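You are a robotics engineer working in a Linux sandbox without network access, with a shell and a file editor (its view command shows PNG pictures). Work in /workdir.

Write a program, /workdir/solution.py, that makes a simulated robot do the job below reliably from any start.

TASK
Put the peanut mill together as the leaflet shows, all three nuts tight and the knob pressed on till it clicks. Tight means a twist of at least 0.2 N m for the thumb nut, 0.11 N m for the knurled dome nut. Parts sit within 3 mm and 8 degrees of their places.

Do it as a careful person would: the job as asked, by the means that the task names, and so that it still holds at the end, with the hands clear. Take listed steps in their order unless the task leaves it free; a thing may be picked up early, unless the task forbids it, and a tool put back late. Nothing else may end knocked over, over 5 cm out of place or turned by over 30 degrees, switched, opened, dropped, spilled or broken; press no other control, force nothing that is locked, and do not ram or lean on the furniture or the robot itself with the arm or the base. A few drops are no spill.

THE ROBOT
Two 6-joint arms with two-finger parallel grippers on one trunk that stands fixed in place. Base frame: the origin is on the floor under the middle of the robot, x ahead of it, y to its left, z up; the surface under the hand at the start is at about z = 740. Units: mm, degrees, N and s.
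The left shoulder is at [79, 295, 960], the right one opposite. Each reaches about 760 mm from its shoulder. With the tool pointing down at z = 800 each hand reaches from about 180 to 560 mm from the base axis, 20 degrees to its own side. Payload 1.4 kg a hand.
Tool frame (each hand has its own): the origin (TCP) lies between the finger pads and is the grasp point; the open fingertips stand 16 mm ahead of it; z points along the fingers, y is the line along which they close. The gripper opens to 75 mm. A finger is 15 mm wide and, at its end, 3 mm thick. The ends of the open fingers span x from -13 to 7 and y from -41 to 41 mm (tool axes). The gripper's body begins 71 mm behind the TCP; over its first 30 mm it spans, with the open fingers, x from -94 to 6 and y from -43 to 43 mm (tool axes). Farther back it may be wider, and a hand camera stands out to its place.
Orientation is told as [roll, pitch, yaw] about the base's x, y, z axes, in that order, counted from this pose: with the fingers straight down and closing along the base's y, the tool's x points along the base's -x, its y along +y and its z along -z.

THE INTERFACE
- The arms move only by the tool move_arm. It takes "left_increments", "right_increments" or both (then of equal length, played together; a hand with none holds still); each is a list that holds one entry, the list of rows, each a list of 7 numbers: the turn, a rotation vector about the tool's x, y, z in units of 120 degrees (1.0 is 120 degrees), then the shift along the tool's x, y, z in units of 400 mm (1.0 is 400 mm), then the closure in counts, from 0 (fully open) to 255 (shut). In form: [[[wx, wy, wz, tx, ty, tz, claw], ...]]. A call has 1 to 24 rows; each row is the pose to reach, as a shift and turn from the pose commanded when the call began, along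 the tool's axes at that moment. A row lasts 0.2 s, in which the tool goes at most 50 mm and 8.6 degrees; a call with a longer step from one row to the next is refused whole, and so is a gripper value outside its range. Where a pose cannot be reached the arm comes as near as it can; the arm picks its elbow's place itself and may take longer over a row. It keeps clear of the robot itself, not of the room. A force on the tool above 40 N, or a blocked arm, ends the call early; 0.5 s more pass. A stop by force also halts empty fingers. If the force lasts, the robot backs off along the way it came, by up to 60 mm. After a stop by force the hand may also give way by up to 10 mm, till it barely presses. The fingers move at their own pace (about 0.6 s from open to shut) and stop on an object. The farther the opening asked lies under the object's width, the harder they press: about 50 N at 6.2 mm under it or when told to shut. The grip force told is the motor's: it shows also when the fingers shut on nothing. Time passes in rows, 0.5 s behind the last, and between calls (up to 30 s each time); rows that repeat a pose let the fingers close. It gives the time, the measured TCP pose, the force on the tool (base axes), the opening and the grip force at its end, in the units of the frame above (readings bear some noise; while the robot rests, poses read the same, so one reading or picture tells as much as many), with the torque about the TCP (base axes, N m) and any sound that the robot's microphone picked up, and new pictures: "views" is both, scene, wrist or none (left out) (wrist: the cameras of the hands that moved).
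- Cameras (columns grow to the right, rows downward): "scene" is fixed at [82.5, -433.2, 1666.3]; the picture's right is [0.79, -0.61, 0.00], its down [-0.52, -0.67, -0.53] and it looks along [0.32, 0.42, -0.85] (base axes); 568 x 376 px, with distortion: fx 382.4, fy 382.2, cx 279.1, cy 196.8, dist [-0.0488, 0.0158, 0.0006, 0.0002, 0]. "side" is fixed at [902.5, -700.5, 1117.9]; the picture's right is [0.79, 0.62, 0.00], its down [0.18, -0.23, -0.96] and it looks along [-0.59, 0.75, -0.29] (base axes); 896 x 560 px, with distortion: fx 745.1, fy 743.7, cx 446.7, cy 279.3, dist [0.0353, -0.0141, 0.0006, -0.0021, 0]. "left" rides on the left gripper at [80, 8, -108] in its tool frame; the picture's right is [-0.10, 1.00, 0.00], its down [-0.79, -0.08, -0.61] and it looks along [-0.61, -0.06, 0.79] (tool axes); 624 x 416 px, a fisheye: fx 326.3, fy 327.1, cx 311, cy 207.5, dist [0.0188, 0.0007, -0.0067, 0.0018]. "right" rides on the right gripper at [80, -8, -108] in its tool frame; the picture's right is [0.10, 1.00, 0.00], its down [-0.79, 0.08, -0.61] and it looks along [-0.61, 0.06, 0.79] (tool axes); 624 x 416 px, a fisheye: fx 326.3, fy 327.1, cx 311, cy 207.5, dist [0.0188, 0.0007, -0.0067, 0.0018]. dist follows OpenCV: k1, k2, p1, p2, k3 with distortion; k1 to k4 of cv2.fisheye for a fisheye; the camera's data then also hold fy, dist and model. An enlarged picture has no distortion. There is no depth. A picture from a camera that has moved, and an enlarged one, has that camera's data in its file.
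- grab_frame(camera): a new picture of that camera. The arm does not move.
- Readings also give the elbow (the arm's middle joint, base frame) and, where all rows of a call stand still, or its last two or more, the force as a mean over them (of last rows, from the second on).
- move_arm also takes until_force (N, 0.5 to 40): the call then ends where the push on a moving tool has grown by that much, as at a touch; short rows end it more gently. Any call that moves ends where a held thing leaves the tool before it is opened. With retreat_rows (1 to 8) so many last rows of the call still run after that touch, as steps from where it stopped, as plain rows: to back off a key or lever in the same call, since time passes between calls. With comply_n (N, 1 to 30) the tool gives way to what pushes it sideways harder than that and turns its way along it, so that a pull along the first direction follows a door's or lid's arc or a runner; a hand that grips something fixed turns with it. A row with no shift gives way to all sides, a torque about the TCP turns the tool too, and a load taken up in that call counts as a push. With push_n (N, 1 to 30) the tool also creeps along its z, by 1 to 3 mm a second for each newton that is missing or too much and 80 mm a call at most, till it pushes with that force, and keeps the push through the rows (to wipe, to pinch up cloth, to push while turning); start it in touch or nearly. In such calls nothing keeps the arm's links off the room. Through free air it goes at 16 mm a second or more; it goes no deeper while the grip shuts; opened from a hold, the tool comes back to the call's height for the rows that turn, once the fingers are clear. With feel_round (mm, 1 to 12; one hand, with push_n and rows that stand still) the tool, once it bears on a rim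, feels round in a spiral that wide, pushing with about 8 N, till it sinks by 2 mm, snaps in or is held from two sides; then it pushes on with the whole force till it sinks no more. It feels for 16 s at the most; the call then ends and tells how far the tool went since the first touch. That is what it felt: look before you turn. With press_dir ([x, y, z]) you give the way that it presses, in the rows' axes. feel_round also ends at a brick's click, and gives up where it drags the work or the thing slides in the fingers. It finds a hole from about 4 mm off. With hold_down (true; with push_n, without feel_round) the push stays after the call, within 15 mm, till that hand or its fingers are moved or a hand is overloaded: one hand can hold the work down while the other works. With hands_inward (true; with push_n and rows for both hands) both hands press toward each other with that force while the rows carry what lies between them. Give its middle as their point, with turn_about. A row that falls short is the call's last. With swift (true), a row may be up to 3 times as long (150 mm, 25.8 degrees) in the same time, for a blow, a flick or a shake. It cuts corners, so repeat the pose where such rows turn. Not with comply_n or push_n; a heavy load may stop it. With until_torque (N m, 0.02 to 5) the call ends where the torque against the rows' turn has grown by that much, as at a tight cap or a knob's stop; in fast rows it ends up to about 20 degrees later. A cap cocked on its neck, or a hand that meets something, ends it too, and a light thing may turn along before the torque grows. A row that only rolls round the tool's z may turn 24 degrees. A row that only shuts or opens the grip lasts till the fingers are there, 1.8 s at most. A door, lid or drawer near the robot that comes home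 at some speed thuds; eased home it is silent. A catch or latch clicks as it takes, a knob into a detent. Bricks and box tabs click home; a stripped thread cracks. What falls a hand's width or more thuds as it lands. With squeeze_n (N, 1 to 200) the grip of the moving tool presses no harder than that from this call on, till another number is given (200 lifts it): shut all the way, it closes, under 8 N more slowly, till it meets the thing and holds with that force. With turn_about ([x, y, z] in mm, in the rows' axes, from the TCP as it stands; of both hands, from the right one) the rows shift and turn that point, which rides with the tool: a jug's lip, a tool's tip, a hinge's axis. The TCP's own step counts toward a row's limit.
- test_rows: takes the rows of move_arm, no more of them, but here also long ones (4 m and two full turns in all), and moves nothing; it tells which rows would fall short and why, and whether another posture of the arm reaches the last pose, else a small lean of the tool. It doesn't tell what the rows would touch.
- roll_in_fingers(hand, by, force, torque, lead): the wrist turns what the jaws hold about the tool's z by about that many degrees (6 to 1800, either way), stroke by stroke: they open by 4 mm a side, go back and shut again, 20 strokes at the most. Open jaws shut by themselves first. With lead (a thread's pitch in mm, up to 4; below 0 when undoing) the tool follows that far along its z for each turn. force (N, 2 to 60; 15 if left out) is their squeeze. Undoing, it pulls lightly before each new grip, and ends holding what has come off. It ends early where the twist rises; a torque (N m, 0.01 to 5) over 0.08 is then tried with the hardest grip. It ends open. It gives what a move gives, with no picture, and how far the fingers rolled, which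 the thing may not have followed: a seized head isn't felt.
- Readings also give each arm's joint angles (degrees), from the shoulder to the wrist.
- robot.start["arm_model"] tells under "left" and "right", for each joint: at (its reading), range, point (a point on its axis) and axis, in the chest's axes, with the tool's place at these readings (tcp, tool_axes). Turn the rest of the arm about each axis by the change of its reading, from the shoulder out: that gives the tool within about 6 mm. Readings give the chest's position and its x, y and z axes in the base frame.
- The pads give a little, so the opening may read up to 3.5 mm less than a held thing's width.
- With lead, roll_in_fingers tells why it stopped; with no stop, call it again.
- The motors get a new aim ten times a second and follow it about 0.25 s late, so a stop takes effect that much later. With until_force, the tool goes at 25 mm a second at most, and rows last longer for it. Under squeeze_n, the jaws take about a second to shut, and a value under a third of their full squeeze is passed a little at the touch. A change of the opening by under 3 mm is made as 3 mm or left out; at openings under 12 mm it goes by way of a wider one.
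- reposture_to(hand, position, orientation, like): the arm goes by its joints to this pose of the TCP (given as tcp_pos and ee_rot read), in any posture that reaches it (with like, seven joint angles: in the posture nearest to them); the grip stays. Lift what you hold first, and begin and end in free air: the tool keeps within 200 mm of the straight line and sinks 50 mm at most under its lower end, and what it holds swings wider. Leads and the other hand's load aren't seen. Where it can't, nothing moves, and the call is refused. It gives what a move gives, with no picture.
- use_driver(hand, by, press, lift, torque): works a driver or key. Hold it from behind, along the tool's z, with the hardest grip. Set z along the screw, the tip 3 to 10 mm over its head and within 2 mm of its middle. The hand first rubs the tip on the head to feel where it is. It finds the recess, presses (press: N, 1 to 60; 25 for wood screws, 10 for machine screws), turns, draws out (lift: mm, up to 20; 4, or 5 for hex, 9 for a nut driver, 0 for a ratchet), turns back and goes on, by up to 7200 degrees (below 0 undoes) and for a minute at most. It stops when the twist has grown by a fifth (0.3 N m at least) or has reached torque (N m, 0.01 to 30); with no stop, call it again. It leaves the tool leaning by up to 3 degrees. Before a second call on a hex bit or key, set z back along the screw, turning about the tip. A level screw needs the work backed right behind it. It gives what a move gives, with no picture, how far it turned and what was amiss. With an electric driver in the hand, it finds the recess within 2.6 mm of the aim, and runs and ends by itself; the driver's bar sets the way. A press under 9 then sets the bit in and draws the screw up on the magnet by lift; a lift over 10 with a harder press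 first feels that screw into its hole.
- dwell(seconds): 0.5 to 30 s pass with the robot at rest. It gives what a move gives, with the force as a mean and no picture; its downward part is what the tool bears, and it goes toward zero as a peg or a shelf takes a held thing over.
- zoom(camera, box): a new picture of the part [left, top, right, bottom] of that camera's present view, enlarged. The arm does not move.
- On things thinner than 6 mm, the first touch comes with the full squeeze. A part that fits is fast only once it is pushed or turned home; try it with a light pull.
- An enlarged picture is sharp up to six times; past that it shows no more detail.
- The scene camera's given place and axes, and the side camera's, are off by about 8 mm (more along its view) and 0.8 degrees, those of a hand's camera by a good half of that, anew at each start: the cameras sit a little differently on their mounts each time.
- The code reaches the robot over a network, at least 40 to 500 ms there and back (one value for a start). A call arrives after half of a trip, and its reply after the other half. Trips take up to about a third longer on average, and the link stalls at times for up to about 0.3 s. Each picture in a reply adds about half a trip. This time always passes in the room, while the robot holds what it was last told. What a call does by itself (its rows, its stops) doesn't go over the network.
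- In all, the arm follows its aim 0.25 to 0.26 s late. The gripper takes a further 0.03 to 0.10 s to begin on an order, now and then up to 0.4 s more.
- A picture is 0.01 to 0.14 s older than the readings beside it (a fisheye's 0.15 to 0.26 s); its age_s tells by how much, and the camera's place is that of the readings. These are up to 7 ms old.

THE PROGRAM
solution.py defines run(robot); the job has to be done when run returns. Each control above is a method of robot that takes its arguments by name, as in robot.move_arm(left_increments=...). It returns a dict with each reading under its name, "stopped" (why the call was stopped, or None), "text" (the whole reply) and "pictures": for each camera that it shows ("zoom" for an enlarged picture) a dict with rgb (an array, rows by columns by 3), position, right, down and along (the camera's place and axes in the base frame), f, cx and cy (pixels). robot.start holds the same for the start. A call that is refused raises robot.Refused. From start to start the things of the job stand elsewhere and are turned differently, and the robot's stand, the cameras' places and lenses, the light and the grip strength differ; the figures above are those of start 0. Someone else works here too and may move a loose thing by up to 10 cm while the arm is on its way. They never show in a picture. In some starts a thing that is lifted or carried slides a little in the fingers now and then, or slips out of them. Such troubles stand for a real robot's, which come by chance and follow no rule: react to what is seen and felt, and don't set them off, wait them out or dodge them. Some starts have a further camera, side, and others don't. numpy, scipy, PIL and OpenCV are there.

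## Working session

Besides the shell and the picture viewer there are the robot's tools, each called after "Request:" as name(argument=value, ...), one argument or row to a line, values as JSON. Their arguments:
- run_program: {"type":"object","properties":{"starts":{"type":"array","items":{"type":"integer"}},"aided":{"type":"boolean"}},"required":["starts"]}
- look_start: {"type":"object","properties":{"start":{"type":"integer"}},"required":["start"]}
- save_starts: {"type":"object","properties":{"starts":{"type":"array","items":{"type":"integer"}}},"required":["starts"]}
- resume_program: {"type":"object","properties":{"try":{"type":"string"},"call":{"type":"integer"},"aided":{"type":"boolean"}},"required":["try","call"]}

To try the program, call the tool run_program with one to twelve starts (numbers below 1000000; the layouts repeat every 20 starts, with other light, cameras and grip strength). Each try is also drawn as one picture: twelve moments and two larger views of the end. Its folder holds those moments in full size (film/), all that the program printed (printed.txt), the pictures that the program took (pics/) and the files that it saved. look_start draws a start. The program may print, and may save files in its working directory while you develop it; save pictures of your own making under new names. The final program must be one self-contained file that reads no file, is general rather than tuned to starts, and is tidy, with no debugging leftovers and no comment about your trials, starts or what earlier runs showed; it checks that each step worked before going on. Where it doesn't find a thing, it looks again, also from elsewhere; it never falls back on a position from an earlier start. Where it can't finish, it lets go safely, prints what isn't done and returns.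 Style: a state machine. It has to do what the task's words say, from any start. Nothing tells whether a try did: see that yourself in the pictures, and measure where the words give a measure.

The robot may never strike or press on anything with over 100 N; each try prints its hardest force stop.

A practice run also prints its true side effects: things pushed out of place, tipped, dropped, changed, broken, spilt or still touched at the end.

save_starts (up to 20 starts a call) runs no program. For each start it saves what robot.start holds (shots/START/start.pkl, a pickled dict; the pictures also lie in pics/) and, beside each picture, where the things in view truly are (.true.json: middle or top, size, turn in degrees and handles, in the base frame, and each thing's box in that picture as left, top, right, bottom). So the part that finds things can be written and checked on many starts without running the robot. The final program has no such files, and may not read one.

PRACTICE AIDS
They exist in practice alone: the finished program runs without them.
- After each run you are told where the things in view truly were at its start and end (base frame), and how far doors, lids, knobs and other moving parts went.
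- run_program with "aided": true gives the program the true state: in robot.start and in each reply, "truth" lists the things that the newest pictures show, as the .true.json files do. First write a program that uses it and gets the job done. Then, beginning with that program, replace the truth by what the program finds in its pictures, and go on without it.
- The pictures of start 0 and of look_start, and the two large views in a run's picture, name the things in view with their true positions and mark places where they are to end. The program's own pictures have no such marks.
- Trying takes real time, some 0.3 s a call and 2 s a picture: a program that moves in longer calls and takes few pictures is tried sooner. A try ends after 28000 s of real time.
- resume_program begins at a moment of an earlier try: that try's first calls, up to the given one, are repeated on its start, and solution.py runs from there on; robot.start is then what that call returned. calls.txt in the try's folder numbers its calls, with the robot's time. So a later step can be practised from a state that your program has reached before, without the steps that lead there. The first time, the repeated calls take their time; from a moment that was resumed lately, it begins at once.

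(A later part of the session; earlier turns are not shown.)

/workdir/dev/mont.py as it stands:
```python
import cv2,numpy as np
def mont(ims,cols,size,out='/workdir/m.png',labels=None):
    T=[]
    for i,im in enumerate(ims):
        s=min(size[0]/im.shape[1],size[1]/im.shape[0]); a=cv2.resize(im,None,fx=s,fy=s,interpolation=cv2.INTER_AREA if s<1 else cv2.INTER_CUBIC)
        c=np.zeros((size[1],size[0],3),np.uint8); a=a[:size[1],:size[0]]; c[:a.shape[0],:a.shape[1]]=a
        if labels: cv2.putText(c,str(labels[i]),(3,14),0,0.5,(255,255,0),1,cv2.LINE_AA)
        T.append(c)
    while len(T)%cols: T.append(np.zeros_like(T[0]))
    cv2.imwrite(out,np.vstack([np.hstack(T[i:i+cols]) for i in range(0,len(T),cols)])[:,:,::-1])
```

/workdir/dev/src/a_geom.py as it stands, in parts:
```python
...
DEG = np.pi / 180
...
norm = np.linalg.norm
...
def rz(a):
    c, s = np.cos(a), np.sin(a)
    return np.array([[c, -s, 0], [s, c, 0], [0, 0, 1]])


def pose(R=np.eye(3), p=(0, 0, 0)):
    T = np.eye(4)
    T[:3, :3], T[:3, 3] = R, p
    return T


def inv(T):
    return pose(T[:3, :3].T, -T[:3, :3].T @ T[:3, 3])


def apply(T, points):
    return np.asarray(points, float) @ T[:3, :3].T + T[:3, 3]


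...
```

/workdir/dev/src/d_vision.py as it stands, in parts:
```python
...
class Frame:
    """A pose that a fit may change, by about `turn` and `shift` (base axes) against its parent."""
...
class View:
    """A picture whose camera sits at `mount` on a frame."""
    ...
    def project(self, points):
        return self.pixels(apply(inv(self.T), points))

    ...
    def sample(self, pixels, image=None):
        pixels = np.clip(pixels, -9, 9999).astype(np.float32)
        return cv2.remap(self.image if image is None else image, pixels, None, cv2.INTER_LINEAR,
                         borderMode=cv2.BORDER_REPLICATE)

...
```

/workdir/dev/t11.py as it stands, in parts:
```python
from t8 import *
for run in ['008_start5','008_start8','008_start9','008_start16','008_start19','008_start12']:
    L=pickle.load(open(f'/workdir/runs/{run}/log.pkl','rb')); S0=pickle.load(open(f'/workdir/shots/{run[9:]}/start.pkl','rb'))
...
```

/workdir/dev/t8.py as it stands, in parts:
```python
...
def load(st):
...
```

View /workdir/runs/013_start1/0250_pre_spacer.jpg

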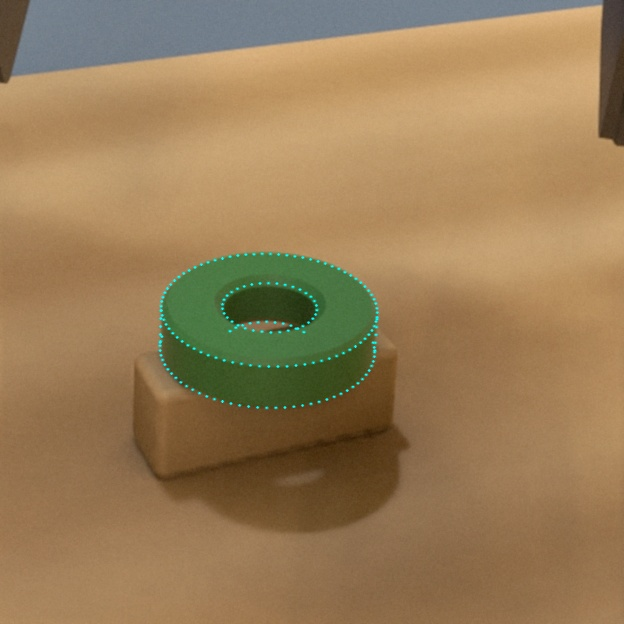

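```bash
cd /workdir/dev; cat t12.py; python3 - <<'E'
import pickle
C=pickle.load(open('/workdir/runs/008_start9/cams2.pkl','rb'))
for c in C: print(type(c), list(c)[:80] if isinstance(c,dict) else c)
C=pickle.load(open('/workdir/runs/008_start9/cams.pkl','rb')); print(type(C), list(C) if isinstance(C,dict) else len(C))
L=pickle.load(open('/workdir/runs/008_start9/log.pkl','rb'))
T={(t['name'],tuple(t['centre'])):t for l in L for t in (l.get('truth') or [])}
for t in T.values(): print(t)
E
```

```text
from lib import *
L=pickle.load(open('/workdir/runs/009_start9/log.pkl','rb')); h='right'
M=[m for m in L if m['kind']=='move' and m['hand']==h][-121:]
qc=np.array([kin.ik(h,m['cmd']) for m in M])/DEG; qr=np.array([kin.ik(h,kin.read_pose(m['r'],h)) for m in M])/DEG
pc=np.array([m['cmd'][:3,3] for m in M]); pr=np.array([m['r'][h+'_tcp_pos'] for m in M]); A=rz(25*DEG)
im=np.full((900,1250,3),255,np.uint8)
for j in range(9):
    a,b=((qc-qc[0])[:,j]*36,(qr-qr.mean(0))[:,j]*36) if j<6 else (((pc-pc[0])@A)[:,j-6]*5,((pr-pr.mean(0))@A)[:,j-6]*5)
    for v,c in((a,(200,0,0)),(b,(0,0,255))): cv2.polylines(im,[np.c_[np.arange(121)*10+10,50+100*j-v].astype(np.int32)],False,c,1,cv2.LINE_AA)
cv2.imwrite('/workdir/m.png',im)
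<class 'dict'> ['left', 'right']
<class 'list'> [{'h': 'left', 'C': array([[-4.3900e-02,  6.9680e-01,  7.1580e-01,  2.5550e+02],
       [ 9.9870e-01,  1.2700e-02,  4.9000e-02,  3.6230e+02],
       [ 2.5100e-02,  7.1710e-01, -6.9650e-01,  1.0659e+03],
       [ 0.0000e+00,  0.0000e+00,  0.0000e+00,  1.0000e+00]]), 'T': array([[-9.79895792e-01, -1.40662426e-01,  1.41486108e-01,
         3.49700000e+02],
       [-1.37715373e-01,  9.90003388e-01,  3.04592720e-02,
         3.68400000e+02],
       [-1.44356201e-01,  1.03621004e-02, -9.89471533e-01,
         9.69500000e+02],
       [ 0.00000000e+00,  0.00000000e+00,  0.00000000e+00,
         1.00000000e+00]]), 'q': array([ 0.21991149,  0.13089969,  1.712168  ,  1.15366264, -0.        ,
        0.07853982]), 'Ct': array([[-9.08444825e-02,  7.19368131e-01,  6.88533041e-01,
         2.53610468e+02],
       [ 9.95735564e-01,  5.54843029e-02,  7.35171425e-02,
         3.55462504e+02],
       [ 1.47267190e-02,  6.92354623e-01, -7.21387809e-01,
         1.07174980e+03],
       [ 0.00000000e+00,  0.00000000e+00,  0.00000000e+00,
         1.00000000e+00]]), 'H': array([[ 1.11301611e+08,  4.32822096e+07,  6.22291169e+07,
        -2.67662833e+04,  2.68671285e+05, -1.27881991e+05],
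       [ 4.32822096e+07,  1.53729951e+08, -2.73750764e+07,
        -2.86994582e+05,  2.87104024e+04, -2.45555974e+05],
       [ 6.22291169e+07, -2.73750764e+07,  7.08071910e+07,
         9.04292637e+04,  2.00273845e+05, -1.94411908e+03],
       [-2.67662833e+04, -2.86994582e+05,  9.04292637e+04,
         5.93844853e+02,  6.91591577e+01,  4.12268151e+02],
       [ 2.68671285e+05,  2.87104024e+04,  2.00273845e+05,
         6.91591577e+01,  7.52746963e+02, -1.92101945e+02],
       [-1.27881991e+05, -2.45555974e+05, -1.94411908e+03,
         4.12268151e+02, -1.92101945e+02,  4.42176147e+02]]), 'score': np.float64(0.7665158004525214), 'tag': 'survey', 'r': {'stopped': None, 'text': 'time_s: 4.9\nleft_tcp_pos: [349.7, 368.4, 969.5]\nleft_ee_rot: [0.6, -8.3, 8.0]\nleft_contact_force: [-0.8, 0.0, -0.3]\nleft_mean force: [-0.59, 0.1, 0.03]\nleft_moment: [-0.01, -0.01, -0.03]\nleft_opening: 75.0\nleft_grasp_force: 0.0\nleft_joint angles: [-12.6, 7.5, 0.0, 98.1, 66.1, 90.0, -4.5]\nleft_elbow: [113.0, 312.1, 1222.0]\nright_tcp_pos: [262.8, -463.5, 963.7]\nright_ee_rot: [-0.8, 0.0, -0.2]\nright_contact_force: [0.5, 0.2, -0.4]\nright_mean force: [0.14, 0.24, -0.17]\nright_moment: [-0.01, 0.0, 0.0]\nright_opening: 75.0\nright_grasp_force: 0.1\nright_joint angles: [-33.2, 5.0, 0.0, 103.1, 71.5, 90.6, -33.0]\nright_elbow: [95.9, -323.0, 1223.1]\nchest position: [-0.1, 0.1, 959.9]\nchest axes: [[1.0, 0.0, 0.0], [0.0, 1.0, 0.0], [0.0, 0.0, 1.0]]', 'time_s': 4.9, 'left_tcp_pos': [349.7, 368.4, 969.5], 'left_ee_rot': [0.6, -8.3, 8.0], 'left_contact_force': [-0.8, 0.0, -0.3], 'left_mean force': [-0.59, 0.1, 0.03], 'left_moment': [-0.01, -0.01, -0.03], 'left_opening': 75.0, 'left_grasp_force': 0.0, 'left_joint angles': [-12.6, 7.5, 0.0, 98.1, 66.1, 90.0, -4.5], 'left_elbow': [113.0, 312.1, 1222.0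], 'right_tcp_pos': [262.8, -463.5, 963.7], 'right_ee_rot': [-0.8, 0.0, -0.2], 'right_contact_force': [0.5, 0.2, -0.4], 'right_mean force': [0.14, 0.24, -0.17], 'right_moment': [-0.01, 0.0, 0.0], 'right_opening': 75.0, 'right_grasp_force': 0.1, 'right_joint angles': [-33.2, 5.0, 0.0, 103.1, 71.5, 90.6, -33.0], 'right_elbow': [95.9, -323.0, 1223.1], 'chest position': [-0.1, 0.1, 959.9], 'chest axes': [[1.0, 0.0, 0.0], [0.0, 1.0, 0.0], [0.0, 0.0, 1.0]]}}, {'h': 'left', 'C': array([[ 8.1700e-02,  4.7460e-01,  8.7640e-01,  3.5340e+02],
       [ 9.9520e-01, -8.6300e-02, -4.6000e-02,  3.5680e+02],
       [ 5.3900e-02,  8.7600e-01, -4.7930e-01,  1.0559e+03],
       [ 0.0000e+00,  0.0000e+00,  0.0000e+00,  1.0000e+00]]), 'T': array([[-9.14958274e-01, -8.08371741e-03,  4.03467483e-01,
         4.70000000e+02],
       [-1.59690506e-03,  9.99864047e-01,  1.64115256e-02,
         3.50400000e+02],
       [-4.03545296e-01,  1.43715618e-02, -9.14846792e-01,
         9.88400000e+02],
       [ 0.00000000e+00,  0.00000000e+00,  0.00000000e+00,
         1.00000000e+00]]), 'q': array([0.12391838, 0.32637657, 1.42244334, 0.97912971, 0.03316126,
       0.11170107]), 'Ct': array([[ 3.92965780e-02,  5.09441971e-01,  8.59607520e-01,
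         3.49259444e+02],
       [ 9.98701139e-01, -4.78832945e-02, -1.72297030e-02,
         3.51888981e+02],
       [ 3.24800411e-02,  8.59211801e-01, -5.10587406e-01,
         1.05823612e+03],
       [ 0.00000000e+00,  0.00000000e+00,  0.00000000e+00,
         1.00000000e+00]]), 'H': array([[ 1.45726606e+08,  4.01884556e+07,  6.98453215e+07,
        -1.92397015e+04,  3.85534201e+05, -1.62468055e+05],
       [ 4.01884556e+07,  2.26485285e+08, -4.79495352e+07,
        -4.82323039e+05,  1.01827513e+04, -3.48812190e+05],
       [ 6.98453215e+07, -4.79495352e+07,  8.80828290e+07,
         1.58313490e+05,  2.46403346e+05,  9.05695021e+03],
       [-1.92397015e+04, -4.82323039e+05,  1.58313490e+05,
         1.14594640e+03,  1.47744110e+02,  6.48713846e+02],
       [ 3.85534201e+05,  1.01827513e+04,  2.46403346e+05,
         1.47744110e+02,  1.15050231e+03, -2.75959856e+02],
       [-1.62468055e+05, -3.48812190e+05,  9.05695021e+03,
         6.48713846e+02, -2.75959856e+02,  6.53700099e+02]]), 'score': np.float64(0.7660154122229264), 'tag': 'survey', 'r': {'stopped': None, 'text': 'time_s: 9.4\nleft_tcp_pos: [470.0, 350.4, 988.4]\nleft_ee_rot: [0.9, -23.8, 0.1]\nleft_contact_force: [-2.4, 0.3, -0.5]\nleft_mean force: [-1.87, -0.21, -0.49]\nleft_moment: [-0.01, 0.01, 0.03]\nleft_opening: 75.0\nleft_grasp_force: 0.0\nleft_joint angles: [-7.1, 18.7, 0.0, 81.5, 56.1, 88.1, -6.4]\nleft_elbow: [164.0, 313.0, 1210.2]\nright_tcp_pos: [262.8, -463.5, 963.7]\nright_ee_rot: [-0.8, 0.0, -0.2]\nright_contact_force: [-0.8, -0.8, -0.2]\nright_mean force: [0.18, -0.19, 0.3]\nright_moment: [0.02, -0.01, 0.0]\nright_opening: 75.0\nright_grasp_force: 0.0\nright_joint angles: [-33.2, 5.0, 0.0, 103.1, 71.5, 90.6, -33.0]\nright_elbow: [95.9, -323.0, 1223.1]\nchest position: [-0.1, 0.1, 959.9]\nchest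 axes: [[1.0, 0.0, 0.0], [0.0, 1.0, 0.0], [0.0, 0.0, 1.0]]', 'time_s': 9.4, 'left_tcp_pos': [470.0, 350.4, 988.4], 'left_ee_rot': [0.9, -23.8, 0.1], 'left_contact_force': [-2.4, 0.3, -0.5], 'left_mean force': [-1.87, -0.21, -0.49], 'left_moment': [-0.01, 0.01, 0.03], 'left_opening': 75.0, 'left_grasp_force': 0.0, 'left_joint angles': [-7.1, 18.7, 0.0, 81.5, 56.1, 88.1, -6.4], 'left_elbow': [164.0, 313.0, 1210.2], 'right_tcp_pos': [262.8, -463.5, 963.7], 'right_ee_rot': [-0.8, 0.0, -0.2], 'right_contact_force': [-0.8, -0.8, -0.2], 'right_mean force': [0.18, -0.19, 0.3], 'right_moment': [0.02, -0.01, 0.0], 'right_opening': 75.0, 'right_grasp_force': 0.0, 'right_joint angles': [-33.2, 5.0, 0.0, 103.1, 71.5, 90.6, -33.0], 'right_elbow': [95.9, -323.0, 1223.1], 'chest position': [-0.1, 0.1, 959.9], 'chest axes': [[1.0, 0.0, 0.0], [0.0, 1.0, 0.0], [0.0, 0.0, 1.0]]}}, {'h': 'left', 'C': array([[ 9.2900e-02,  4.7350e-01,  8.7590e-01,  3.5340e+02],
       [ 9.9460e-01, -8.4800e-02, -5.9700e-02,  1.7730e+02],
       [ 4.6100e-02,  8.7660e-01, -4.7890e-01,  1.0548e+03],
       [ 0.0000e+00,  0.0000e+00,  0.0000e+00,  1.0000e+00]]), 'T': array([[-9.14947126e-01,  2.41862010e-03,  4.03566484e-01,
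         4.69800000e+02],
       [ 4.79069573e-03,  9.99976674e-01,  4.86826752e-03,
         1.69100000e+02],
       [-4.03545296e-01,  6.38757160e-03, -9.14937371e-01,
         9.87600000e+02],
       [ 0.00000000e+00,  0.00000000e+00,  0.00000000e+00,
         1.00000000e+00]]), 'q': array([-0.33161256,  0.41015237,  1.30550628,  1.02974426, -0.13613568,
       -0.30019663]), 'Ct': array([[ 5.68434645e-02,  5.10515147e-01,  8.58003697e-01,
         3.50710348e+02],
       [ 9.97344566e-01, -6.80183597e-02, -2.56497823e-02,
         1.75991850e+02],
       [ 4.53587583e-02,  8.57069797e-01, -5.13109984e-01,
         1.05807422e+03],
       [ 0.00000000e+00,  0.00000000e+00,  0.00000000e+00,
         1.00000000e+00]]), 'H': array([[ 1.70977741e+08,  9.44221428e+06,  7.72545629e+07,
         3.47102846e+03,  4.23472745e+05, -2.81883590e+04],
       [ 9.44221428e+06,  2.58306917e+08,  1.64332896e+06,
        -5.50612266e+05,  1.40763574e+04, -4.06683986e+05],
       [ 7.72545629e+07,  1.64332896e+06,  1.02612538e+08,
         1.79051813e+04,  2.75177198e+05, -1.75473858e+04],
       [ 3.47102846e+03, -5.50612266e+05,  1.79051813e+04,
         1.31019037e+03,  2.07935549e+00,  7.57868854e+02],
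       [ 4.23472745e+05,  1.40763574e+04,  2.75177198e+05,
         2.07935549e+00,  1.24029754e+03, -7.68634523e+00],
       [-2.81883590e+04, -4.06683986e+05, -1.75473858e+04,
         7.57868854e+02, -7.68634523e+00,  7.76368633e+02]]), 'score': np.float64(0.7266262634037669), 'tag': 'survey', 'r': {'stopped': None, 'text': 'time_s: 14.3\nleft_tcp_pos: [469.8, 169.1, 987.6]\nleft_ee_rot: [0.4, -23.8, -0.3]\nleft_contact_force: [-1.8, -0.1, -0.5]\nleft_mean force: [-2.05, 1.08, -1.06]\nleft_moment: [-0.03, -0.02, -0.02]\nleft_opening: 75.0\nleft_grasp_force: 0.0\nleft_joint angles: [19.0, 23.5, 0.0, 74.8, 59.0, 97.8, 17.2]\nleft_elbow: [179.0, 259.0, 1201.9]\nright_tcp_pos: [262.9, -463.5, 963.7]\nright_ee_rot: [-0.8, 0.0, -0.2]\nright_contact_force: [-0.4, 1.1, -0.2]\nright_mean force: [-0.19, -0.27, 0.04]\nright_moment: [0.01, 0.0, 0.0]\nright_opening: 75.0\nright_grasp_force: 0.1\nright_joint angles: [-33.2, 5.0, 0.0, 103.1, 71.5, 90.6, -33.0]\nright_elbow: [95.9, -323.0, 1223.1]\nchest position: [-0.1, 0.1, 959.9]\nchest axes: [[1.0, 0.0, 0.0], [0.0, 1.0, 0.0], [0.0, 0.0, 1.0]]', 'time_s': 14.3, 'left_tcp_pos': [469.8, 169.1, 987.6], 'left_ee_rot': [0.4, -23.8, -0.3], 'left_contact_force': [-1.8, -0.1, -0.5], 'left_mean force': [-2.05, 1.08, -1.06], 'left_moment': [-0.03, -0.02, -0.02], 'left_opening': 75.0, 'left_grasp_force': 0.0, 'left_joint angles': [19.0, 23.5, 0.0, 74.8, 59.0, 97.8, 17.2], 'left_elbow': [179.0, 259.0, 1201.9], 'right_tcp_pos': [262.9, -463.5, 963.7], 'right_ee_rot': [-0.8, 0.0, -0.2], 'right_contact_force': [-0.4, 1.1, -0.2], 'right_mean force': [-0.19, -0.27, 0.04], 'right_moment': [0.01, 0.0, 0.0], 'right_opening': 75.0, 'right_grasp_force': 0.1, 'right_joint angles': [-33.2, 5.0, 0.0, 103.1, 71.5, 90.6, -33.0], 'right_elbow': [95.9, -323.0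, 1223.1], 'chest position': [-0.1, 0.1, 959.9], 'chest axes': [[1.0, 0.0, 0.0], [0.0, 1.0, 0.0], [0.0, 0.0, 1.0]]}}, {'h': 'left', 'C': array([[ 1.322e-01,  4.628e-01,  8.765e-01,  3.508e+02],
       [ 9.902e-01, -1.030e-01, -9.490e-02, -1.850e+01],
       [ 4.630e-02,  8.805e-01, -4.718e-01,  9.933e+02],
       [ 0.000e+00,  0.000e+00,  0.000e+00,  1.000e+00]]), 'T': array([[-9.10465051e-01,  4.24919513e-02,  4.11397406e-01,
         4.67500000e+02],
       [ 4.13439760e-02,  9.99076548e-01, -1.16929925e-02,
        -3.17000000e+01],
       [-4.11514359e-01,  6.36274351e-03, -9.11381066e-01,
         9.26800000e+02],
       [ 0.00000000e+00,  0.00000000e+00,  0.00000000e+00,
         1.00000000e+00]]), 'q': array([-0.71907565,  0.93200582,  0.68416907,  1.19031455, -0.26529005,
       -0.62831853]), 'Ct': array([[ 9.48040415e-02,  4.94871502e-01,  8.63729678e-01,
         3.49153642e+02],
       [ 9.93586971e-01, -1.01600585e-01, -5.07943043e-02,
        -1.78266097e+01],
       [ 6.25595355e-02,  8.63048439e-01, -5.01242937e-01,
         9.92406885e+02],
       [ 0.00000000e+00,  0.00000000e+00,  0.00000000e+00,
         1.00000000e+00]]), 'H': array([[ 9.35265092e+07, -5.06436114e+06,  5.01104875e+07,
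         4.51629066e+03,  2.54951686e+05,  1.81389016e+04],
       [-5.06436114e+06,  1.06766018e+08,  6.04698181e+06,
        -2.30063383e+05,  6.96797212e+03, -2.22817565e+05],
       [ 5.01104875e+07,  6.04698181e+06,  8.34507774e+07,
        -1.15103703e+04,  2.40935411e+05, -1.14842628e+04],
       [ 4.51629066e+03, -2.30063383e+05, -1.15103703e+04,
         6.34303653e+02, -2.92965184e+00,  3.82927929e+02],
       [ 2.54951686e+05,  6.96797212e+03,  2.40935411e+05,
        -2.92965184e+00,  9.75859755e+02, -1.66182135e+01],
       [ 1.81389016e+04, -2.22817565e+05, -1.14842628e+04,
         3.82927929e+02, -1.66182135e+01,  5.85120346e+02]]), 'score': np.float64(0.7500294169904085), 'tag': 'mill stand', 'r': {'stopped': None, 'text': 'time_s: 33.9\nleft_tcp_pos: [467.5, -31.7, 926.8]\nleft_ee_rot: [0.4, -24.3, -2.6]\nleft_contact_force: [-0.7, 1.2, 0.0]\nleft_mean force: [-0.88, 1.05, -0.33]\nleft_moment: [-0.02, 0.03, -0.04]\nleft_opening: 74.8\nleft_grasp_force: 0.1\nleft_joint angles: [41.2, 53.4, 0.0, 39.2, 68.2, 105.2, 36.0]\nleft_elbow: [235.0, 147.1, 1118.1]\nright_tcp_pos: [262.8, -463.5, 963.8]\nright_ee_rot: [-0.8, 0.0, -0.2]\nright_contact_force: [0.1, 0.1, -0.3]\nright_mean force: [-0.1, 0.29, 0.04]\nright_moment: [0.01, 0.01, 0.02]\nright_opening: 75.0\nright_grasp_force: 0.1\nright_joint angles: [-33.2, 5.0, 0.0, 103.1, 71.5, 90.6, -33.0]\nright_elbow: [95.9, -323.0, 1223.1]\nchest position: [-0.1, 0.1, 959.9]\nchest axes: [[1.0, 0.0, 0.0], [0.0, 1.0, 0.0], [0.0, 0.0, 1.0]]', 'time_s': 33.9, 'left_tcp_pos': [467.5, -31.7, 926.8], 'left_ee_rot': [0.4, -24.3, -2.6], 'left_contact_force': [-0.7, 1.2, 0.0], 'left_mean force': [-0.88, 1.05, -0.33], 'left_moment': [-0.02, 0.03, -0.04], 'left_opening': 74.8, 'left_grasp_force': 0.1, 'left_joint angles': [41.2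, 53.4, 0.0, 39.2, 68.2, 105.2, 36.0], 'left_elbow': [235.0, 147.1, 1118.1], 'right_tcp_pos': [262.8, -463.5, 963.8], 'right_ee_rot': [-0.8, 0.0, -0.2], 'right_contact_force': [0.1, 0.1, -0.3], 'right_mean force': [-0.1, 0.29, 0.04], 'right_moment': [0.01, 0.01, 0.02], 'right_opening': 75.0, 'right_grasp_force': 0.1, 'right_joint angles': [-33.2, 5.0, 0.0, 103.1, 71.5, 90.6, -33.0], 'right_elbow': [95.9, -323.0, 1223.1], 'chest position': [-0.1, 0.1, 959.9], 'chest axes': [[1.0, 0.0, 0.0], [0.0, 1.0, 0.0], [0.0, 0.0, 1.0]]}}, {'h': 'left', 'C': array([[ 8.4770e-01,  2.5340e-01,  4.6600e-01,  4.4730e+02],
       [ 5.2840e-01, -4.8060e-01, -6.9990e-01,  1.3630e+02],
       [ 4.6700e-02,  8.3950e-01, -5.4130e-01,  1.0119e+03],
       [ 0.0000e+00,  0.0000e+00,  0.0000e+00,  1.0000e+00]]), 'T': array([[-5.65277957e-01,  7.96406861e-01,  2.14934742e-01,
         5.09600000e+02],
       [ 7.52879551e-01,  6.04580373e-01, -2.60105659e-01,
         4.30000000e+01],
< truncated lines 135-1280 >
...01,  9.36729335e-01, -4.95557795e-02,
        -4.63606818e+02],
       [-1.41565898e-01, -3.14026123e-18, -9.89928834e-01,
         9.05891286e+02],
       [ 0.00000000e+00,  0.00000000e+00,  0.00000000e+00,
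         1.00000000e+00]]), 'r': {'stopped': None, 'text': "time_s: 173.4\nleft_tcp_pos: [331.0, 381.5, 957.6]\nleft_ee_rot: [0.9, -5.0, -0.1]\nleft_contact_force: [-0.6, 0.2, -0.6]\nleft_moment: [0.01, 0.01, -0.03]\nleft_opening: 74.8\nleft_grasp_force: 0.0\nleft_joint angles: [-14.7, 7.1, 0.0, 101.5, 66.3, 89.6, -14.7]\nleft_elbow: [110.9, 313.1, 1221.9]\nright_tcp_pos: [458.5, -464.8, 903.8]\nright_ee_rot: [-0.9, -8.2, -20.9]\nright_contact_force: [9.2, -3.1, 1.1]\nright_moment: [0.0, 0.08, -0.05]\nright_opening: 75.0\nright_grasp_force: 0.0\nright_joint angles: [-22.1, 39.7, 0.0, 67.5, 64.6, 90.7, -1.2]\nright_elbow: [235.0, -371.1, 1163.1]\nright joints allow a turn about the tool's z of: [120.0, -120.0]\nchest position: [-0.1, 0.1, 959.9]\nchest axes: [[1.0, -0.0001, 0.0], [0.0001, 1.0, 0.0], [0.0, 0.0, 1.0]]", 'time_s': 173.4, 'left_tcp_pos': [331.0, 381.5, 957.6], 'left_ee_rot': [0.9, -5.0, -0.1], 'left_contact_force': [-0.6, 0.2, -0.6], 'left_moment': [0.01, 0.01, -0.03], 'left_opening': 74.8, 'left_grasp_force': 0.0, 'left_joint angles': [-14.7, 7.1, 0.0, 101.5, 66.3, 89.6, -14.7], 'left_elbow': [110.9, 313.1, 1221.9], 'right_tcp_pos': [458.5, -464.8, 903.8], 'right_ee_rot': [-0.9, -8.2, -20.9], 'right_contact_force': [9.2, -3.1, 1.1], 'right_moment': [0.0, 0.08, -0.05], 'right_opening': 75.0, 'right_grasp_force': 0.0, 'right_joint angles': [-22.1, 39.7, 0.0, 67.5, 64.6, 90.7, -1.2], 'right_elbow': [235.0, -371.1, 1163.1], "right joints allow a turn about the tool's z of": [120.0, -120.0], 'chest position': [-0.1, 0.1, 959.9], 'chest axes': [[1.0, -0.0001, 0.0], [0.0001, 1.0, 0.0], [0.0, 0.0, 1.0]], 'truth': [{'name': 'mill stand', 'centre': [573.0, -28.0, 798.0], 'size': [200.0, 110.0, 116.0], 'yaw': 46.0, 'tilt': 0, 'foot_top_z': [740.0, 856.0]}, {'name': 'catch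 cup', 'centre': [572.0, 402.0, 772.0], 'size': [52.0, 52.0, 54.0], 'yaw': 44.0, 'tilt': 15, 'foot_top_z': [737.0, 808.0]}, {'name': 'mill deck', 'centre': [660.0, 275.0, 761.0], 'size': [180.0, 56.0, 24.0], 'yaw': -90.0, 'tilt': 0, 'foot_top_z': [749.0, 773.0]}, {'name': 'burr ring', 'centre': [478.0, 241.0, 759.0], 'size': [40.0, 40.0, 20.0], 'yaw': 140.0, 'tilt': 0, 'foot_top_z': [749.0, 769.0]}, {'name': 'burr shaft', 'centre': [580.0, 270.0, 809.0], 'size': [25.0, 25.0, 121.0], 'yaw': -90.0, 'tilt': 0, 'foot_top_z': [749.0, 870.0]}, {'name': 'feed auger', 'centre': [424.0, 225.0, 764.0], 'size': [21.0, 20.0, 30.0], 'yaw': -92.0, 'tilt': 0, 'foot_top_z': [749.0, 779.0]}, {'name': 'seal ring', 'centre': [475.0, 337.0, 760.0], 'size': [54.0, 54.0, 4.0], 'yaw': -90.0, 'tilt': 0, 'foot_top_z': [758.0, 762.0]}, {'name': 'mill hopper', 'centre': [690.0, -350.0, 774.0], 'size': [178.0, 61.0, 51.0], 'yaw': -51.0, 'tilt': 0, 'foot_top_z': [749.0, 800.0]}, {'name': 'hopper lid', 'centre': [565.0, -265.0, 761.0], 'size': [60.0, 60.0, 24.0], 'yaw': -90.0, 'tilt': 0, 'foot_top_z': [749.0, 773.0]}, {'name': 'crank spacer', 'centre': [455.0, -305.0, 760.0], 'size': [20.0, 20.0, 5.0], 'yaw': -90.0, 'tilt': 0, 'foot_top_z': [758.0, 763.0]}, {'name': 'mill crank', 'centre': [479.0, -374.0, 760.0], 'size': [88.0, 23.0, 23.0], 'yaw': 173.0, 'tilt': 0, 'foot_top_z': [749.0, 772.0]}, {'name': 'thumb nut', 'centre': [523.0, 187.0, 756.0], 'size': [27.0, 27.0, 15.0], 'yaw': -179.0, 'tilt': 0, 'foot_top_z': [749.0, 764.0]}, {'name': 'thumb nut', 'centre': [560.0, -205.0, 750.0], 'size': [27.0, 27.0, 15.0], 'yaw': -87.0, 'tilt': 17, 'foot_top_z': [738.0, 761.0]}, {'name': 'knurled dome nut', 'centre': [517.0, -494.0, 749.0], 'size': [24.0, 24.0, 18.0], 'yaw': -101.0, 'tilt': 0, 'foot_top_z':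 [740.0, 758.0]}, {'name': 'crank knob', 'centre': [575.0, -340.0, 768.0], 'size': [27.0, 27.0, 37.0], 'yaw': -90.0, 'tilt': 0, 'foot_top_z': [749.0, 786.0]}, {'name': 'crank board', 'centre': [560.0, -325.0, 749.0], 'size': [220.0, 280.0, 18.0], 'yaw': -90.0, 'tilt': 0, 'foot_top_z': [740.0, 758.0]}]}}, {'kind': 'move', 'hand': 'right', 'cmd': array([[-9.84729740e-01,  1.10601102e-01,  1.34442316e-01,
         5.23623908e+02],
       [ 1.09584509e-01,  9.93864878e-01, -1.49612574e-02,
        -3.25853225e+02],
       [-1.35272227e-01, -4.06482569e-18, -9.90808470e-01,
         9.07890636e+02],
       [ 0.00000000e+00,  0.00000000e+00,  0.00000000e+00,
         1.00000000e+00]]), 'r': {'stopped': None, 'text': "time_s: 177.7\nleft_tcp_pos: [330.9, 381.9, 957.6]\nleft_ee_rot: [0.9, -5.0, 0.0]\nleft_contact_force: [1.1, 0.2, 0.1]\nleft_moment: [0.03, 0.0, 0.04]\nleft_opening: 74.8\nleft_grasp_force: 0.0\nleft_joint angles: [-14.7, 7.0, 0.0, 101.5, 66.3, 89.6, -14.7]\nleft_elbow: [110.9, 313.1, 1221.9]\nright_tcp_pos: [523.1, -327.1, 907.6]\nright_ee_rot: [-0.7, -8.3, -6.5]\nright_contact_force: [0.0, -0.1, 0.5]\nright_moment: [0.01, 0.01, 0.06]\nright_opening: 75.0\nright_grasp_force: 0.0\nright_joint angles: [-3.2, 49.8, 0.0, 49.1, 72.9, 91.2, 3.2]\nright_elbow: [281.1, -311.8, 1130.1]\nright joints allow a turn about the tool's z of: [110.0, -120.0]\nchest position: [-0.1, 0.1, 959.9]\nchest axes: [[1.0, 0.0, 0.0], [0.0, 1.0, 0.0], [0.0, 0.0, 1.0]]", 'time_s': 177.7, 'left_tcp_pos': [330.9, 381.9, 957.6], 'left_ee_rot': [0.9, -5.0, 0.0], 'left_contact_force': [1.1, 0.2, 0.1], 'left_moment': [0.03, 0.0, 0.04], 'left_opening': 74.8, 'left_grasp_force': 0.0, 'left_joint angles': [-14.7, 7.0, 0.0, 101.5, 66.3, 89.6, -14.7], 'left_elbow': [110.9, 313.1, 1221.9], 'right_tcp_pos':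 [523.1, -327.1, 907.6], 'right_ee_rot': [-0.7, -8.3, -6.5], 'right_contact_force': [0.0, -0.1, 0.5], 'right_moment': [0.01, 0.01, 0.06], 'right_opening': 75.0, 'right_grasp_force': 0.0, 'right_joint angles': [-3.2, 49.8, 0.0, 49.1, 72.9, 91.2, 3.2], 'right_elbow': [281.1, -311.8, 1130.1], "right joints allow a turn about the tool's z of": [110.0, -120.0], 'chest position': [-0.1, 0.1, 959.9], 'chest axes': [[1.0, 0.0, 0.0], [0.0, 1.0, 0.0], [0.0, 0.0, 1.0]], 'truth': [{'name': 'mill stand', 'centre': [573.0, -28.0, 798.0], 'size': [200.0, 110.0, 116.0], 'yaw': 46.0, 'tilt': 0, 'foot_top_z': [740.0, 856.0]}, {'name': 'catch cup', 'centre': [572.0, 402.0, 772.0], 'size': [52.0, 52.0, 54.0], 'yaw': 44.0, 'tilt': 15, 'foot_top_z': [737.0, 808.0]}, {'name': 'mill deck', 'centre': [660.0, 275.0, 761.0], 'size': [180.0, 56.0, 24.0], 'yaw': -90.0, 'tilt': 0, 'foot_top_z': [749.0, 773.0]}, {'name': 'burr ring', 'centre': [478.0, 241.0, 759.0], 'size': [40.0, 40.0, 20.0], 'yaw': 140.0, 'tilt': 0, 'foot_top_z': [749.0, 769.0]}, {'name': 'burr shaft', 'centre': [580.0, 270.0, 809.0], 'size': [25.0, 25.0, 121.0], 'yaw': -90.0, 'tilt': 0, 'foot_top_z': [749.0, 870.0]}, {'name': 'feed auger', 'centre': [424.0, 225.0, 764.0], 'size': [21.0, 20.0, 30.0], 'yaw': -92.0, 'tilt': 0, 'foot_top_z': [749.0, 779.0]}, {'name': 'seal ring', 'centre': [475.0, 337.0, 760.0], 'size': [54.0, 54.0, 4.0], 'yaw': -90.0, 'tilt': 0, 'foot_top_z': [758.0, 762.0]}, {'name': 'mill hopper', 'centre': [690.0, -350.0, 774.0], 'size': [178.0, 61.0, 51.0], 'yaw': -51.0, 'tilt': 0, 'foot_top_z': [749.0, 800.0]}, {'name': 'hopper lid', 'centre': [565.0, -265.0, 761.0], 'size': [60.0, 60.0, 24.0], 'yaw': -90.0, 'tilt': 0, 'foot_top_z': [749.0, 773.0]}, {'name': 'crank spacer', 'centre': [455.0, -305.0, 760.0], 'size':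 [20.0, 20.0, 5.0], 'yaw': -90.0, 'tilt': 0, 'foot_top_z': [758.0, 763.0]}, {'name': 'mill crank', 'centre': [479.0, -374.0, 760.0], 'size': [88.0, 23.0, 23.0], 'yaw': 173.0, 'tilt': 0, 'foot_top_z': [749.0, 772.0]}, {'name': 'thumb nut', 'centre': [523.0, 187.0, 756.0], 'size': [27.0, 27.0, 15.0], 'yaw': -179.0, 'tilt': 0, 'foot_top_z': [749.0, 764.0]}, {'name': 'thumb nut', 'centre': [560.0, -205.0, 750.0], 'size': [27.0, 27.0, 15.0], 'yaw': -87.0, 'tilt': 17, 'foot_top_z': [738.0, 761.0]}, {'name': 'knurled dome nut', 'centre': [517.0, -494.0, 749.0], 'size': [24.0, 24.0, 18.0], 'yaw': -101.0, 'tilt': 0, 'foot_top_z': [740.0, 758.0]}, {'name': 'crank knob', 'centre': [575.0, -340.0, 768.0], 'size': [27.0, 27.0, 37.0], 'yaw': -90.0, 'tilt': 0, 'foot_top_z': [749.0, 786.0]}, {'name': 'crank board', 'centre': [560.0, -325.0, 749.0], 'size': [220.0, 280.0, 18.0], 'yaw': -90.0, 'tilt': 0, 'foot_top_z': [740.0, 758.0]}]}}, {'kind': 'move', 'hand': 'right', 'cmd': array([[-9.96194698e-01,  3.35094047e-17,  8.71557427e-02,
         3.30000000e+02],
       [ 6.48151065e-18,  1.00000000e+00,  1.42673020e-16,
        -3.80000000e+02],
       [-8.71557427e-02,  1.45768392e-16, -9.96194698e-01,
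         9.60000000e+02],
       [ 0.00000000e+00,  0.00000000e+00,  0.00000000e+00,
         1.00000000e+00]]), 'r': {'stopped': None, 'text': "time_s: 182.3\nleft_tcp_pos: [330.9, 381.9, 957.6]\nleft_ee_rot: [0.9, -5.0, 0.0]\nleft_contact_force: [0.4, -0.4, 0.5]\nleft_moment: [0.0, -0.04, 0.0]\nleft_opening: 74.8\nleft_grasp_force: 0.0\nleft_joint angles: [-14.7, 7.0, 0.0, 101.6, 66.3, 89.6, -14.7]\nleft_elbow: [110.9, 313.1, 1221.9]\nright_tcp_pos: [330.2, -381.0, 956.6]\nright_ee_rot: [-1.0, -4.8, 0.0]\nright_contact_force: [5.0, -1.6, 1.4]\nright_moment: [0.01, 0.0, -0.06]\nright_opening: 75.0\nright_grasp_force: 0.1\nright_joint angles: [-14.6, 7.1, 0.0, 101.7, 66.3, 89.8, -14.5]\nright_elbow: [111.0, -313.1, 1222.0]\nright joints allow a turn about the tool's z of: [140.0, -100.0]\nchest position: [-0.1, 0.1, 959.9]\nchest axes: [[1.0, 0.0, 0.0], [0.0, 1.0, 0.0], [0.0, 0.0, 1.0]]", 'time_s': 182.3, 'left_tcp_pos': [330.9, 381.9, 957.6], 'left_ee_rot': [0.9, -5.0, 0.0], 'left_contact_force': [0.4, -0.4, 0.5], 'left_moment': [0.0, -0.04, 0.0], 'left_opening': 74.8, 'left_grasp_force': 0.0, 'left_joint angles': [-14.7, 7.0, 0.0, 101.6, 66.3, 89.6, -14.7], 'left_elbow': [110.9, 313.1, 1221.9], 'right_tcp_pos': [330.2, -381.0, 956.6], 'right_ee_rot': [-1.0, -4.8, 0.0], 'right_contact_force': [5.0, -1.6, 1.4], 'right_moment': [0.01, 0.0, -0.06], 'right_opening': 75.0, 'right_grasp_force': 0.1, 'right_joint angles': [-14.6, 7.1, 0.0, 101.7, 66.3, 89.8, -14.5], 'right_elbow': [111.0, -313.1, 1222.0], "right joints allow a turn about the tool's z of": [140.0, -100.0], 'chest position': [-0.1, 0.1, 959.9], 'chest axes': [[1.0, 0.0, 0.0], [0.0, 1.0, 0.0], [0.0, 0.0, 1.0]], 'truth': [{'name': 'mill stand', 'centre': [573.0, -28.0, 798.0], 'size': [200.0, 110.0, 116.0], 'yaw':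 46.0, 'tilt': 0, 'foot_top_z': [740.0, 856.0]}, {'name': 'catch cup', 'centre': [572.0, 402.0, 772.0], 'size': [52.0, 52.0, 54.0], 'yaw': 44.0, 'tilt': 15, 'foot_top_z': [737.0, 808.0]}, {'name': 'mill deck', 'centre': [660.0, 275.0, 761.0], 'size': [180.0, 56.0, 24.0], 'yaw': -90.0, 'tilt': 0, 'foot_top_z': [749.0, 773.0]}, {'name': 'burr ring', 'centre': [478.0, 241.0, 759.0], 'size': [40.0, 40.0, 20.0], 'yaw': 140.0, 'tilt': 0, 'foot_top_z': [749.0, 769.0]}, {'name': 'burr shaft', 'centre': [580.0, 270.0, 809.0], 'size': [25.0, 25.0, 121.0], 'yaw': -90.0, 'tilt': 0, 'foot_top_z': [749.0, 870.0]}, {'name': 'feed auger', 'centre': [424.0, 225.0, 764.0], 'size': [21.0, 20.0, 30.0], 'yaw': -92.0, 'tilt': 0, 'foot_top_z': [749.0, 779.0]}, {'name': 'seal ring', 'centre': [475.0, 337.0, 760.0], 'size': [54.0, 54.0, 4.0], 'yaw': -90.0, 'tilt': 0, 'foot_top_z': [758.0, 762.0]}, {'name': 'mill hopper', 'centre': [690.0, -350.0, 774.0], 'size': [178.0, 61.0, 51.0], 'yaw': -51.0, 'tilt': 0, 'foot_top_z': [749.0, 800.0]}, {'name': 'hopper lid', 'centre': [565.0, -265.0, 761.0], 'size': [60.0, 60.0, 24.0], 'yaw': -90.0, 'tilt': 0, 'foot_top_z': [749.0, 773.0]}, {'name': 'crank spacer', 'centre': [455.0, -305.0, 760.0], 'size': [20.0, 20.0, 5.0], 'yaw': -90.0, 'tilt': 0, 'foot_top_z': [758.0, 763.0]}, {'name': 'mill crank', 'centre': [479.0, -374.0, 760.0], 'size': [88.0, 23.0, 23.0], 'yaw': 173.0, 'tilt': 0, 'foot_top_z': [749.0, 772.0]}, {'name': 'thumb nut', 'centre': [523.0, 187.0, 756.0], 'size': [27.0, 27.0, 15.0], 'yaw': -179.0, 'tilt': 0, 'foot_top_z': [749.0, 764.0]}, {'name': 'thumb nut', 'centre': [560.0, -205.0, 750.0], 'size': [27.0, 27.0, 15.0], 'yaw': -87.0, 'tilt': 17, 'foot_top_z': [738.0, 761.0]}, {'name': 'knurled dome nut', 'centre': [517.0, -494.0, 749.0], 'size':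 [24.0, 24.0, 18.0], 'yaw': -101.0, 'tilt': 0, 'foot_top_z': [740.0, 758.0]}, {'name': 'crank knob', 'centre': [575.0, -340.0, 768.0], 'size': [27.0, 27.0, 37.0], 'yaw': -90.0, 'tilt': 0, 'foot_top_z': [749.0, 786.0]}, {'name': 'crank board', 'centre': [560.0, -325.0, 749.0], 'size': [220.0, 280.0, 18.0], 'yaw': -90.0, 'tilt': 0, 'foot_top_z': [740.0, 758.0]}]}}]
<class 'tuple'> 2
{'name': 'mill stand', 'centre': [573.0, -28.0, 798.0], 'size': [200.0, 110.0, 116.0], 'yaw': 46.0, 'tilt': 0, 'foot_top_z': [740.0, 856.0]}
{'name': 'catch cup', 'centre': [572.0, 402.0, 772.0], 'size': [52.0, 52.0, 54.0], 'yaw': 44.0, 'tilt': 15, 'foot_top_z': [737.0, 808.0]}
{'name': 'mill deck', 'centre': [660.0, 275.0, 761.0], 'size': [180.0, 56.0, 24.0], 'yaw': -90.0, 'tilt': 0, 'foot_top_z': [749.0, 773.0]}
{'name': 'burr ring', 'centre': [478.0, 241.0, 759.0], 'size': [40.0, 40.0, 20.0], 'yaw': 140.0, 'tilt': 0, 'foot_top_z': [749.0, 769.0]}
{'name': 'burr shaft', 'centre': [580.0, 270.0, 809.0], 'size': [25.0, 25.0, 121.0], 'yaw': -90.0, 'tilt': 0, 'foot_top_z': [749.0, 870.0]}
{'name': 'feed auger', 'centre': [424.0, 225.0, 764.0], 'size': [21.0, 20.0, 30.0], 'yaw': -92.0, 'tilt': 0, 'foot_top_z': [749.0, 779.0]}
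{'name': 'seal ring', 'centre': [475.0, 337.0, 760.0], 'size': [54.0, 54.0, 4.0], 'yaw': -90.0, 'tilt': 0, 'foot_top_z': [758.0, 762.0]}
{'name': 'mill hopper', 'centre': [690.0, -350.0, 774.0], 'size': [178.0, 61.0, 51.0], 'yaw': -51.0, 'tilt': 0, 'foot_top_z': [749.0, 800.0]}
{'name': 'hopper lid', 'centre': [565.0, -265.0, 761.0], 'size': [60.0, 60.0, 24.0], 'yaw': -90.0, 'tilt': 0, 'foot_top_z': [749.0, 773.0]}
{'name': 'crank spacer', 'centre': [455.0, -305.0, 760.0], 'size': [20.0, 20.0, 5.0], 'yaw': -90.0, 'tilt': 0, 'foot_top_z': [758.0, 763.0]}
{'name': 'mill crank', 'centre': [479.0, -374.0, 760.0], 'size': [88.0, 23.0, 23.0], 'yaw': 173.0, 'tilt': 0, 'foot_top_z': [749.0, 772.0]}
{'name': 'thumb nut', 'centre': [523.0, 187.0, 756.0], 'size': [27.0, 27.0, 15.0], 'yaw': -179.0, 'tilt': 0, 'foot_top_z': [749.0, 764.0]}
{'name': 'thumb nut', 'centre': [560.0, -205.0, 750.0], 'size': [27.0, 27.0, 15.0], 'yaw': -87.0, 'tilt': 17, 'foot_top_z': [738.0, 761.0]}
{'name': 'knurled dome nut', 'centre': [517.0, -494.0, 749.0], 'size': [24.0, 24.0, 18.0], 'yaw': -101.0, 'tilt': 0, 'foot_top_z': [740.0, 758.0]}
{'name': 'crank knob', 'centre': [575.0, -340.0, 768.0], 'size': [27.0, 27.0, 37.0], 'yaw': -90.0, 'tilt': 0, 'foot_top_z': [749.0, 786.0]}
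{'name': 'crank board', 'centre': [560.0, -325.0, 749.0], 'size': [220.0, 280.0, 18.0], 'yaw': -90.0, 'tilt': 0, 'foot_top_z': [740.0, 758.0]}
{'name': 'burr board', 'centre': [560.0, 275.0, 749.0], 'size': [220.0, 280.0, 19.0], 'yaw': -90.0, 'tilt': 0, 'foot_top_z': [740.0, 759.0]}
```

```bash
cd /workdir/dev
cat >> lib.py <<'E'
def true_views(run):
    L=pickle.load(open(f'/workdir/runs/{run}/log.pkl','rb')); C=pickle.load(open(f'/workdir/runs/{run}/cams2.pkl','rb'))[1]; out=[]
    for l in L:
        if l['kind']=='pic' and l['cam'] in('left','right'):
            c=min(C,key=lambda c:norm(c['C'][:3,3]-l['position']))
            if norm(c['C'][:3,3]-l['position'])<3: v=View(l,Frame(c['Ct'])); v.tag=l['tag']; v.h=l['cam']; out.append(v)
    return out,list({(t['name'],tuple(t['centre'])):t for l in L for t in (l.get('truth') or [])}.values())
E
cat > t13.py <<'E'
from lib import *
ims=[]
for run in ('008_start9','008_start16'):
    V,T=true_views(run)
    for bn,tags in(('burr board',('burr shaft','seal ring')),('crank board',('crank spacer','mill crank'))):
        b=[t for t in T if t['name']==bn][0]; B=pose(rz(b['yaw']*DEG),[*b['centre'][:2],740])
        for tag in tags:
            t=[t for t in T if t['name']==tag][0]; c=apply(inv(B),t['centre']); print(run,tag,c,b['yaw'])
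            if tag=='mill crank': c=np.array([50,-60,0])
            v=[v for v in V if v.tag==tag][0]; u,w=np.meshgrid(np.arange(-200,200)/4,np.arange(-200,200)/4); c=np.round(c/5)*5
            P=apply(B,np.stack([c[0]+u,c[1]-w,0*u+18],-1)); im=v.sample(v.project(P),v.rgb).copy()
            for k in range(0,400,40):
                for j in range(0,400,40): cv2.circle(im,(k,j),1,(0,255,255),-1)
            cv2.circle(im,(200,200),3,(255,0,255),-1); cv2.putText(im,str(c[:2]),(5,390),0,0.5,(255,255,255)); ims.append(im)
mont(ims,4,(400,400))
E
python3 t13.py
```

```text
008_start9 burr shaft [ 5. 20. 69.] -90.0
008_start9 seal ring [-62. -85.  20.] -90.0
008_start9 crank spacer [ -20. -105.   20.] -90.0
008_start9 mill crank [ 49. -81.  20.] -90.0
008_start16 burr shaft [ 5. 20. 69.] -90.0
008_start16 seal ring [-62. -85.  20.] -90.0
008_start16 crank spacer [ -20. -105.   20.] -90.0
008_start16 mill crank [ 96. -99.  20.] -90.0
```

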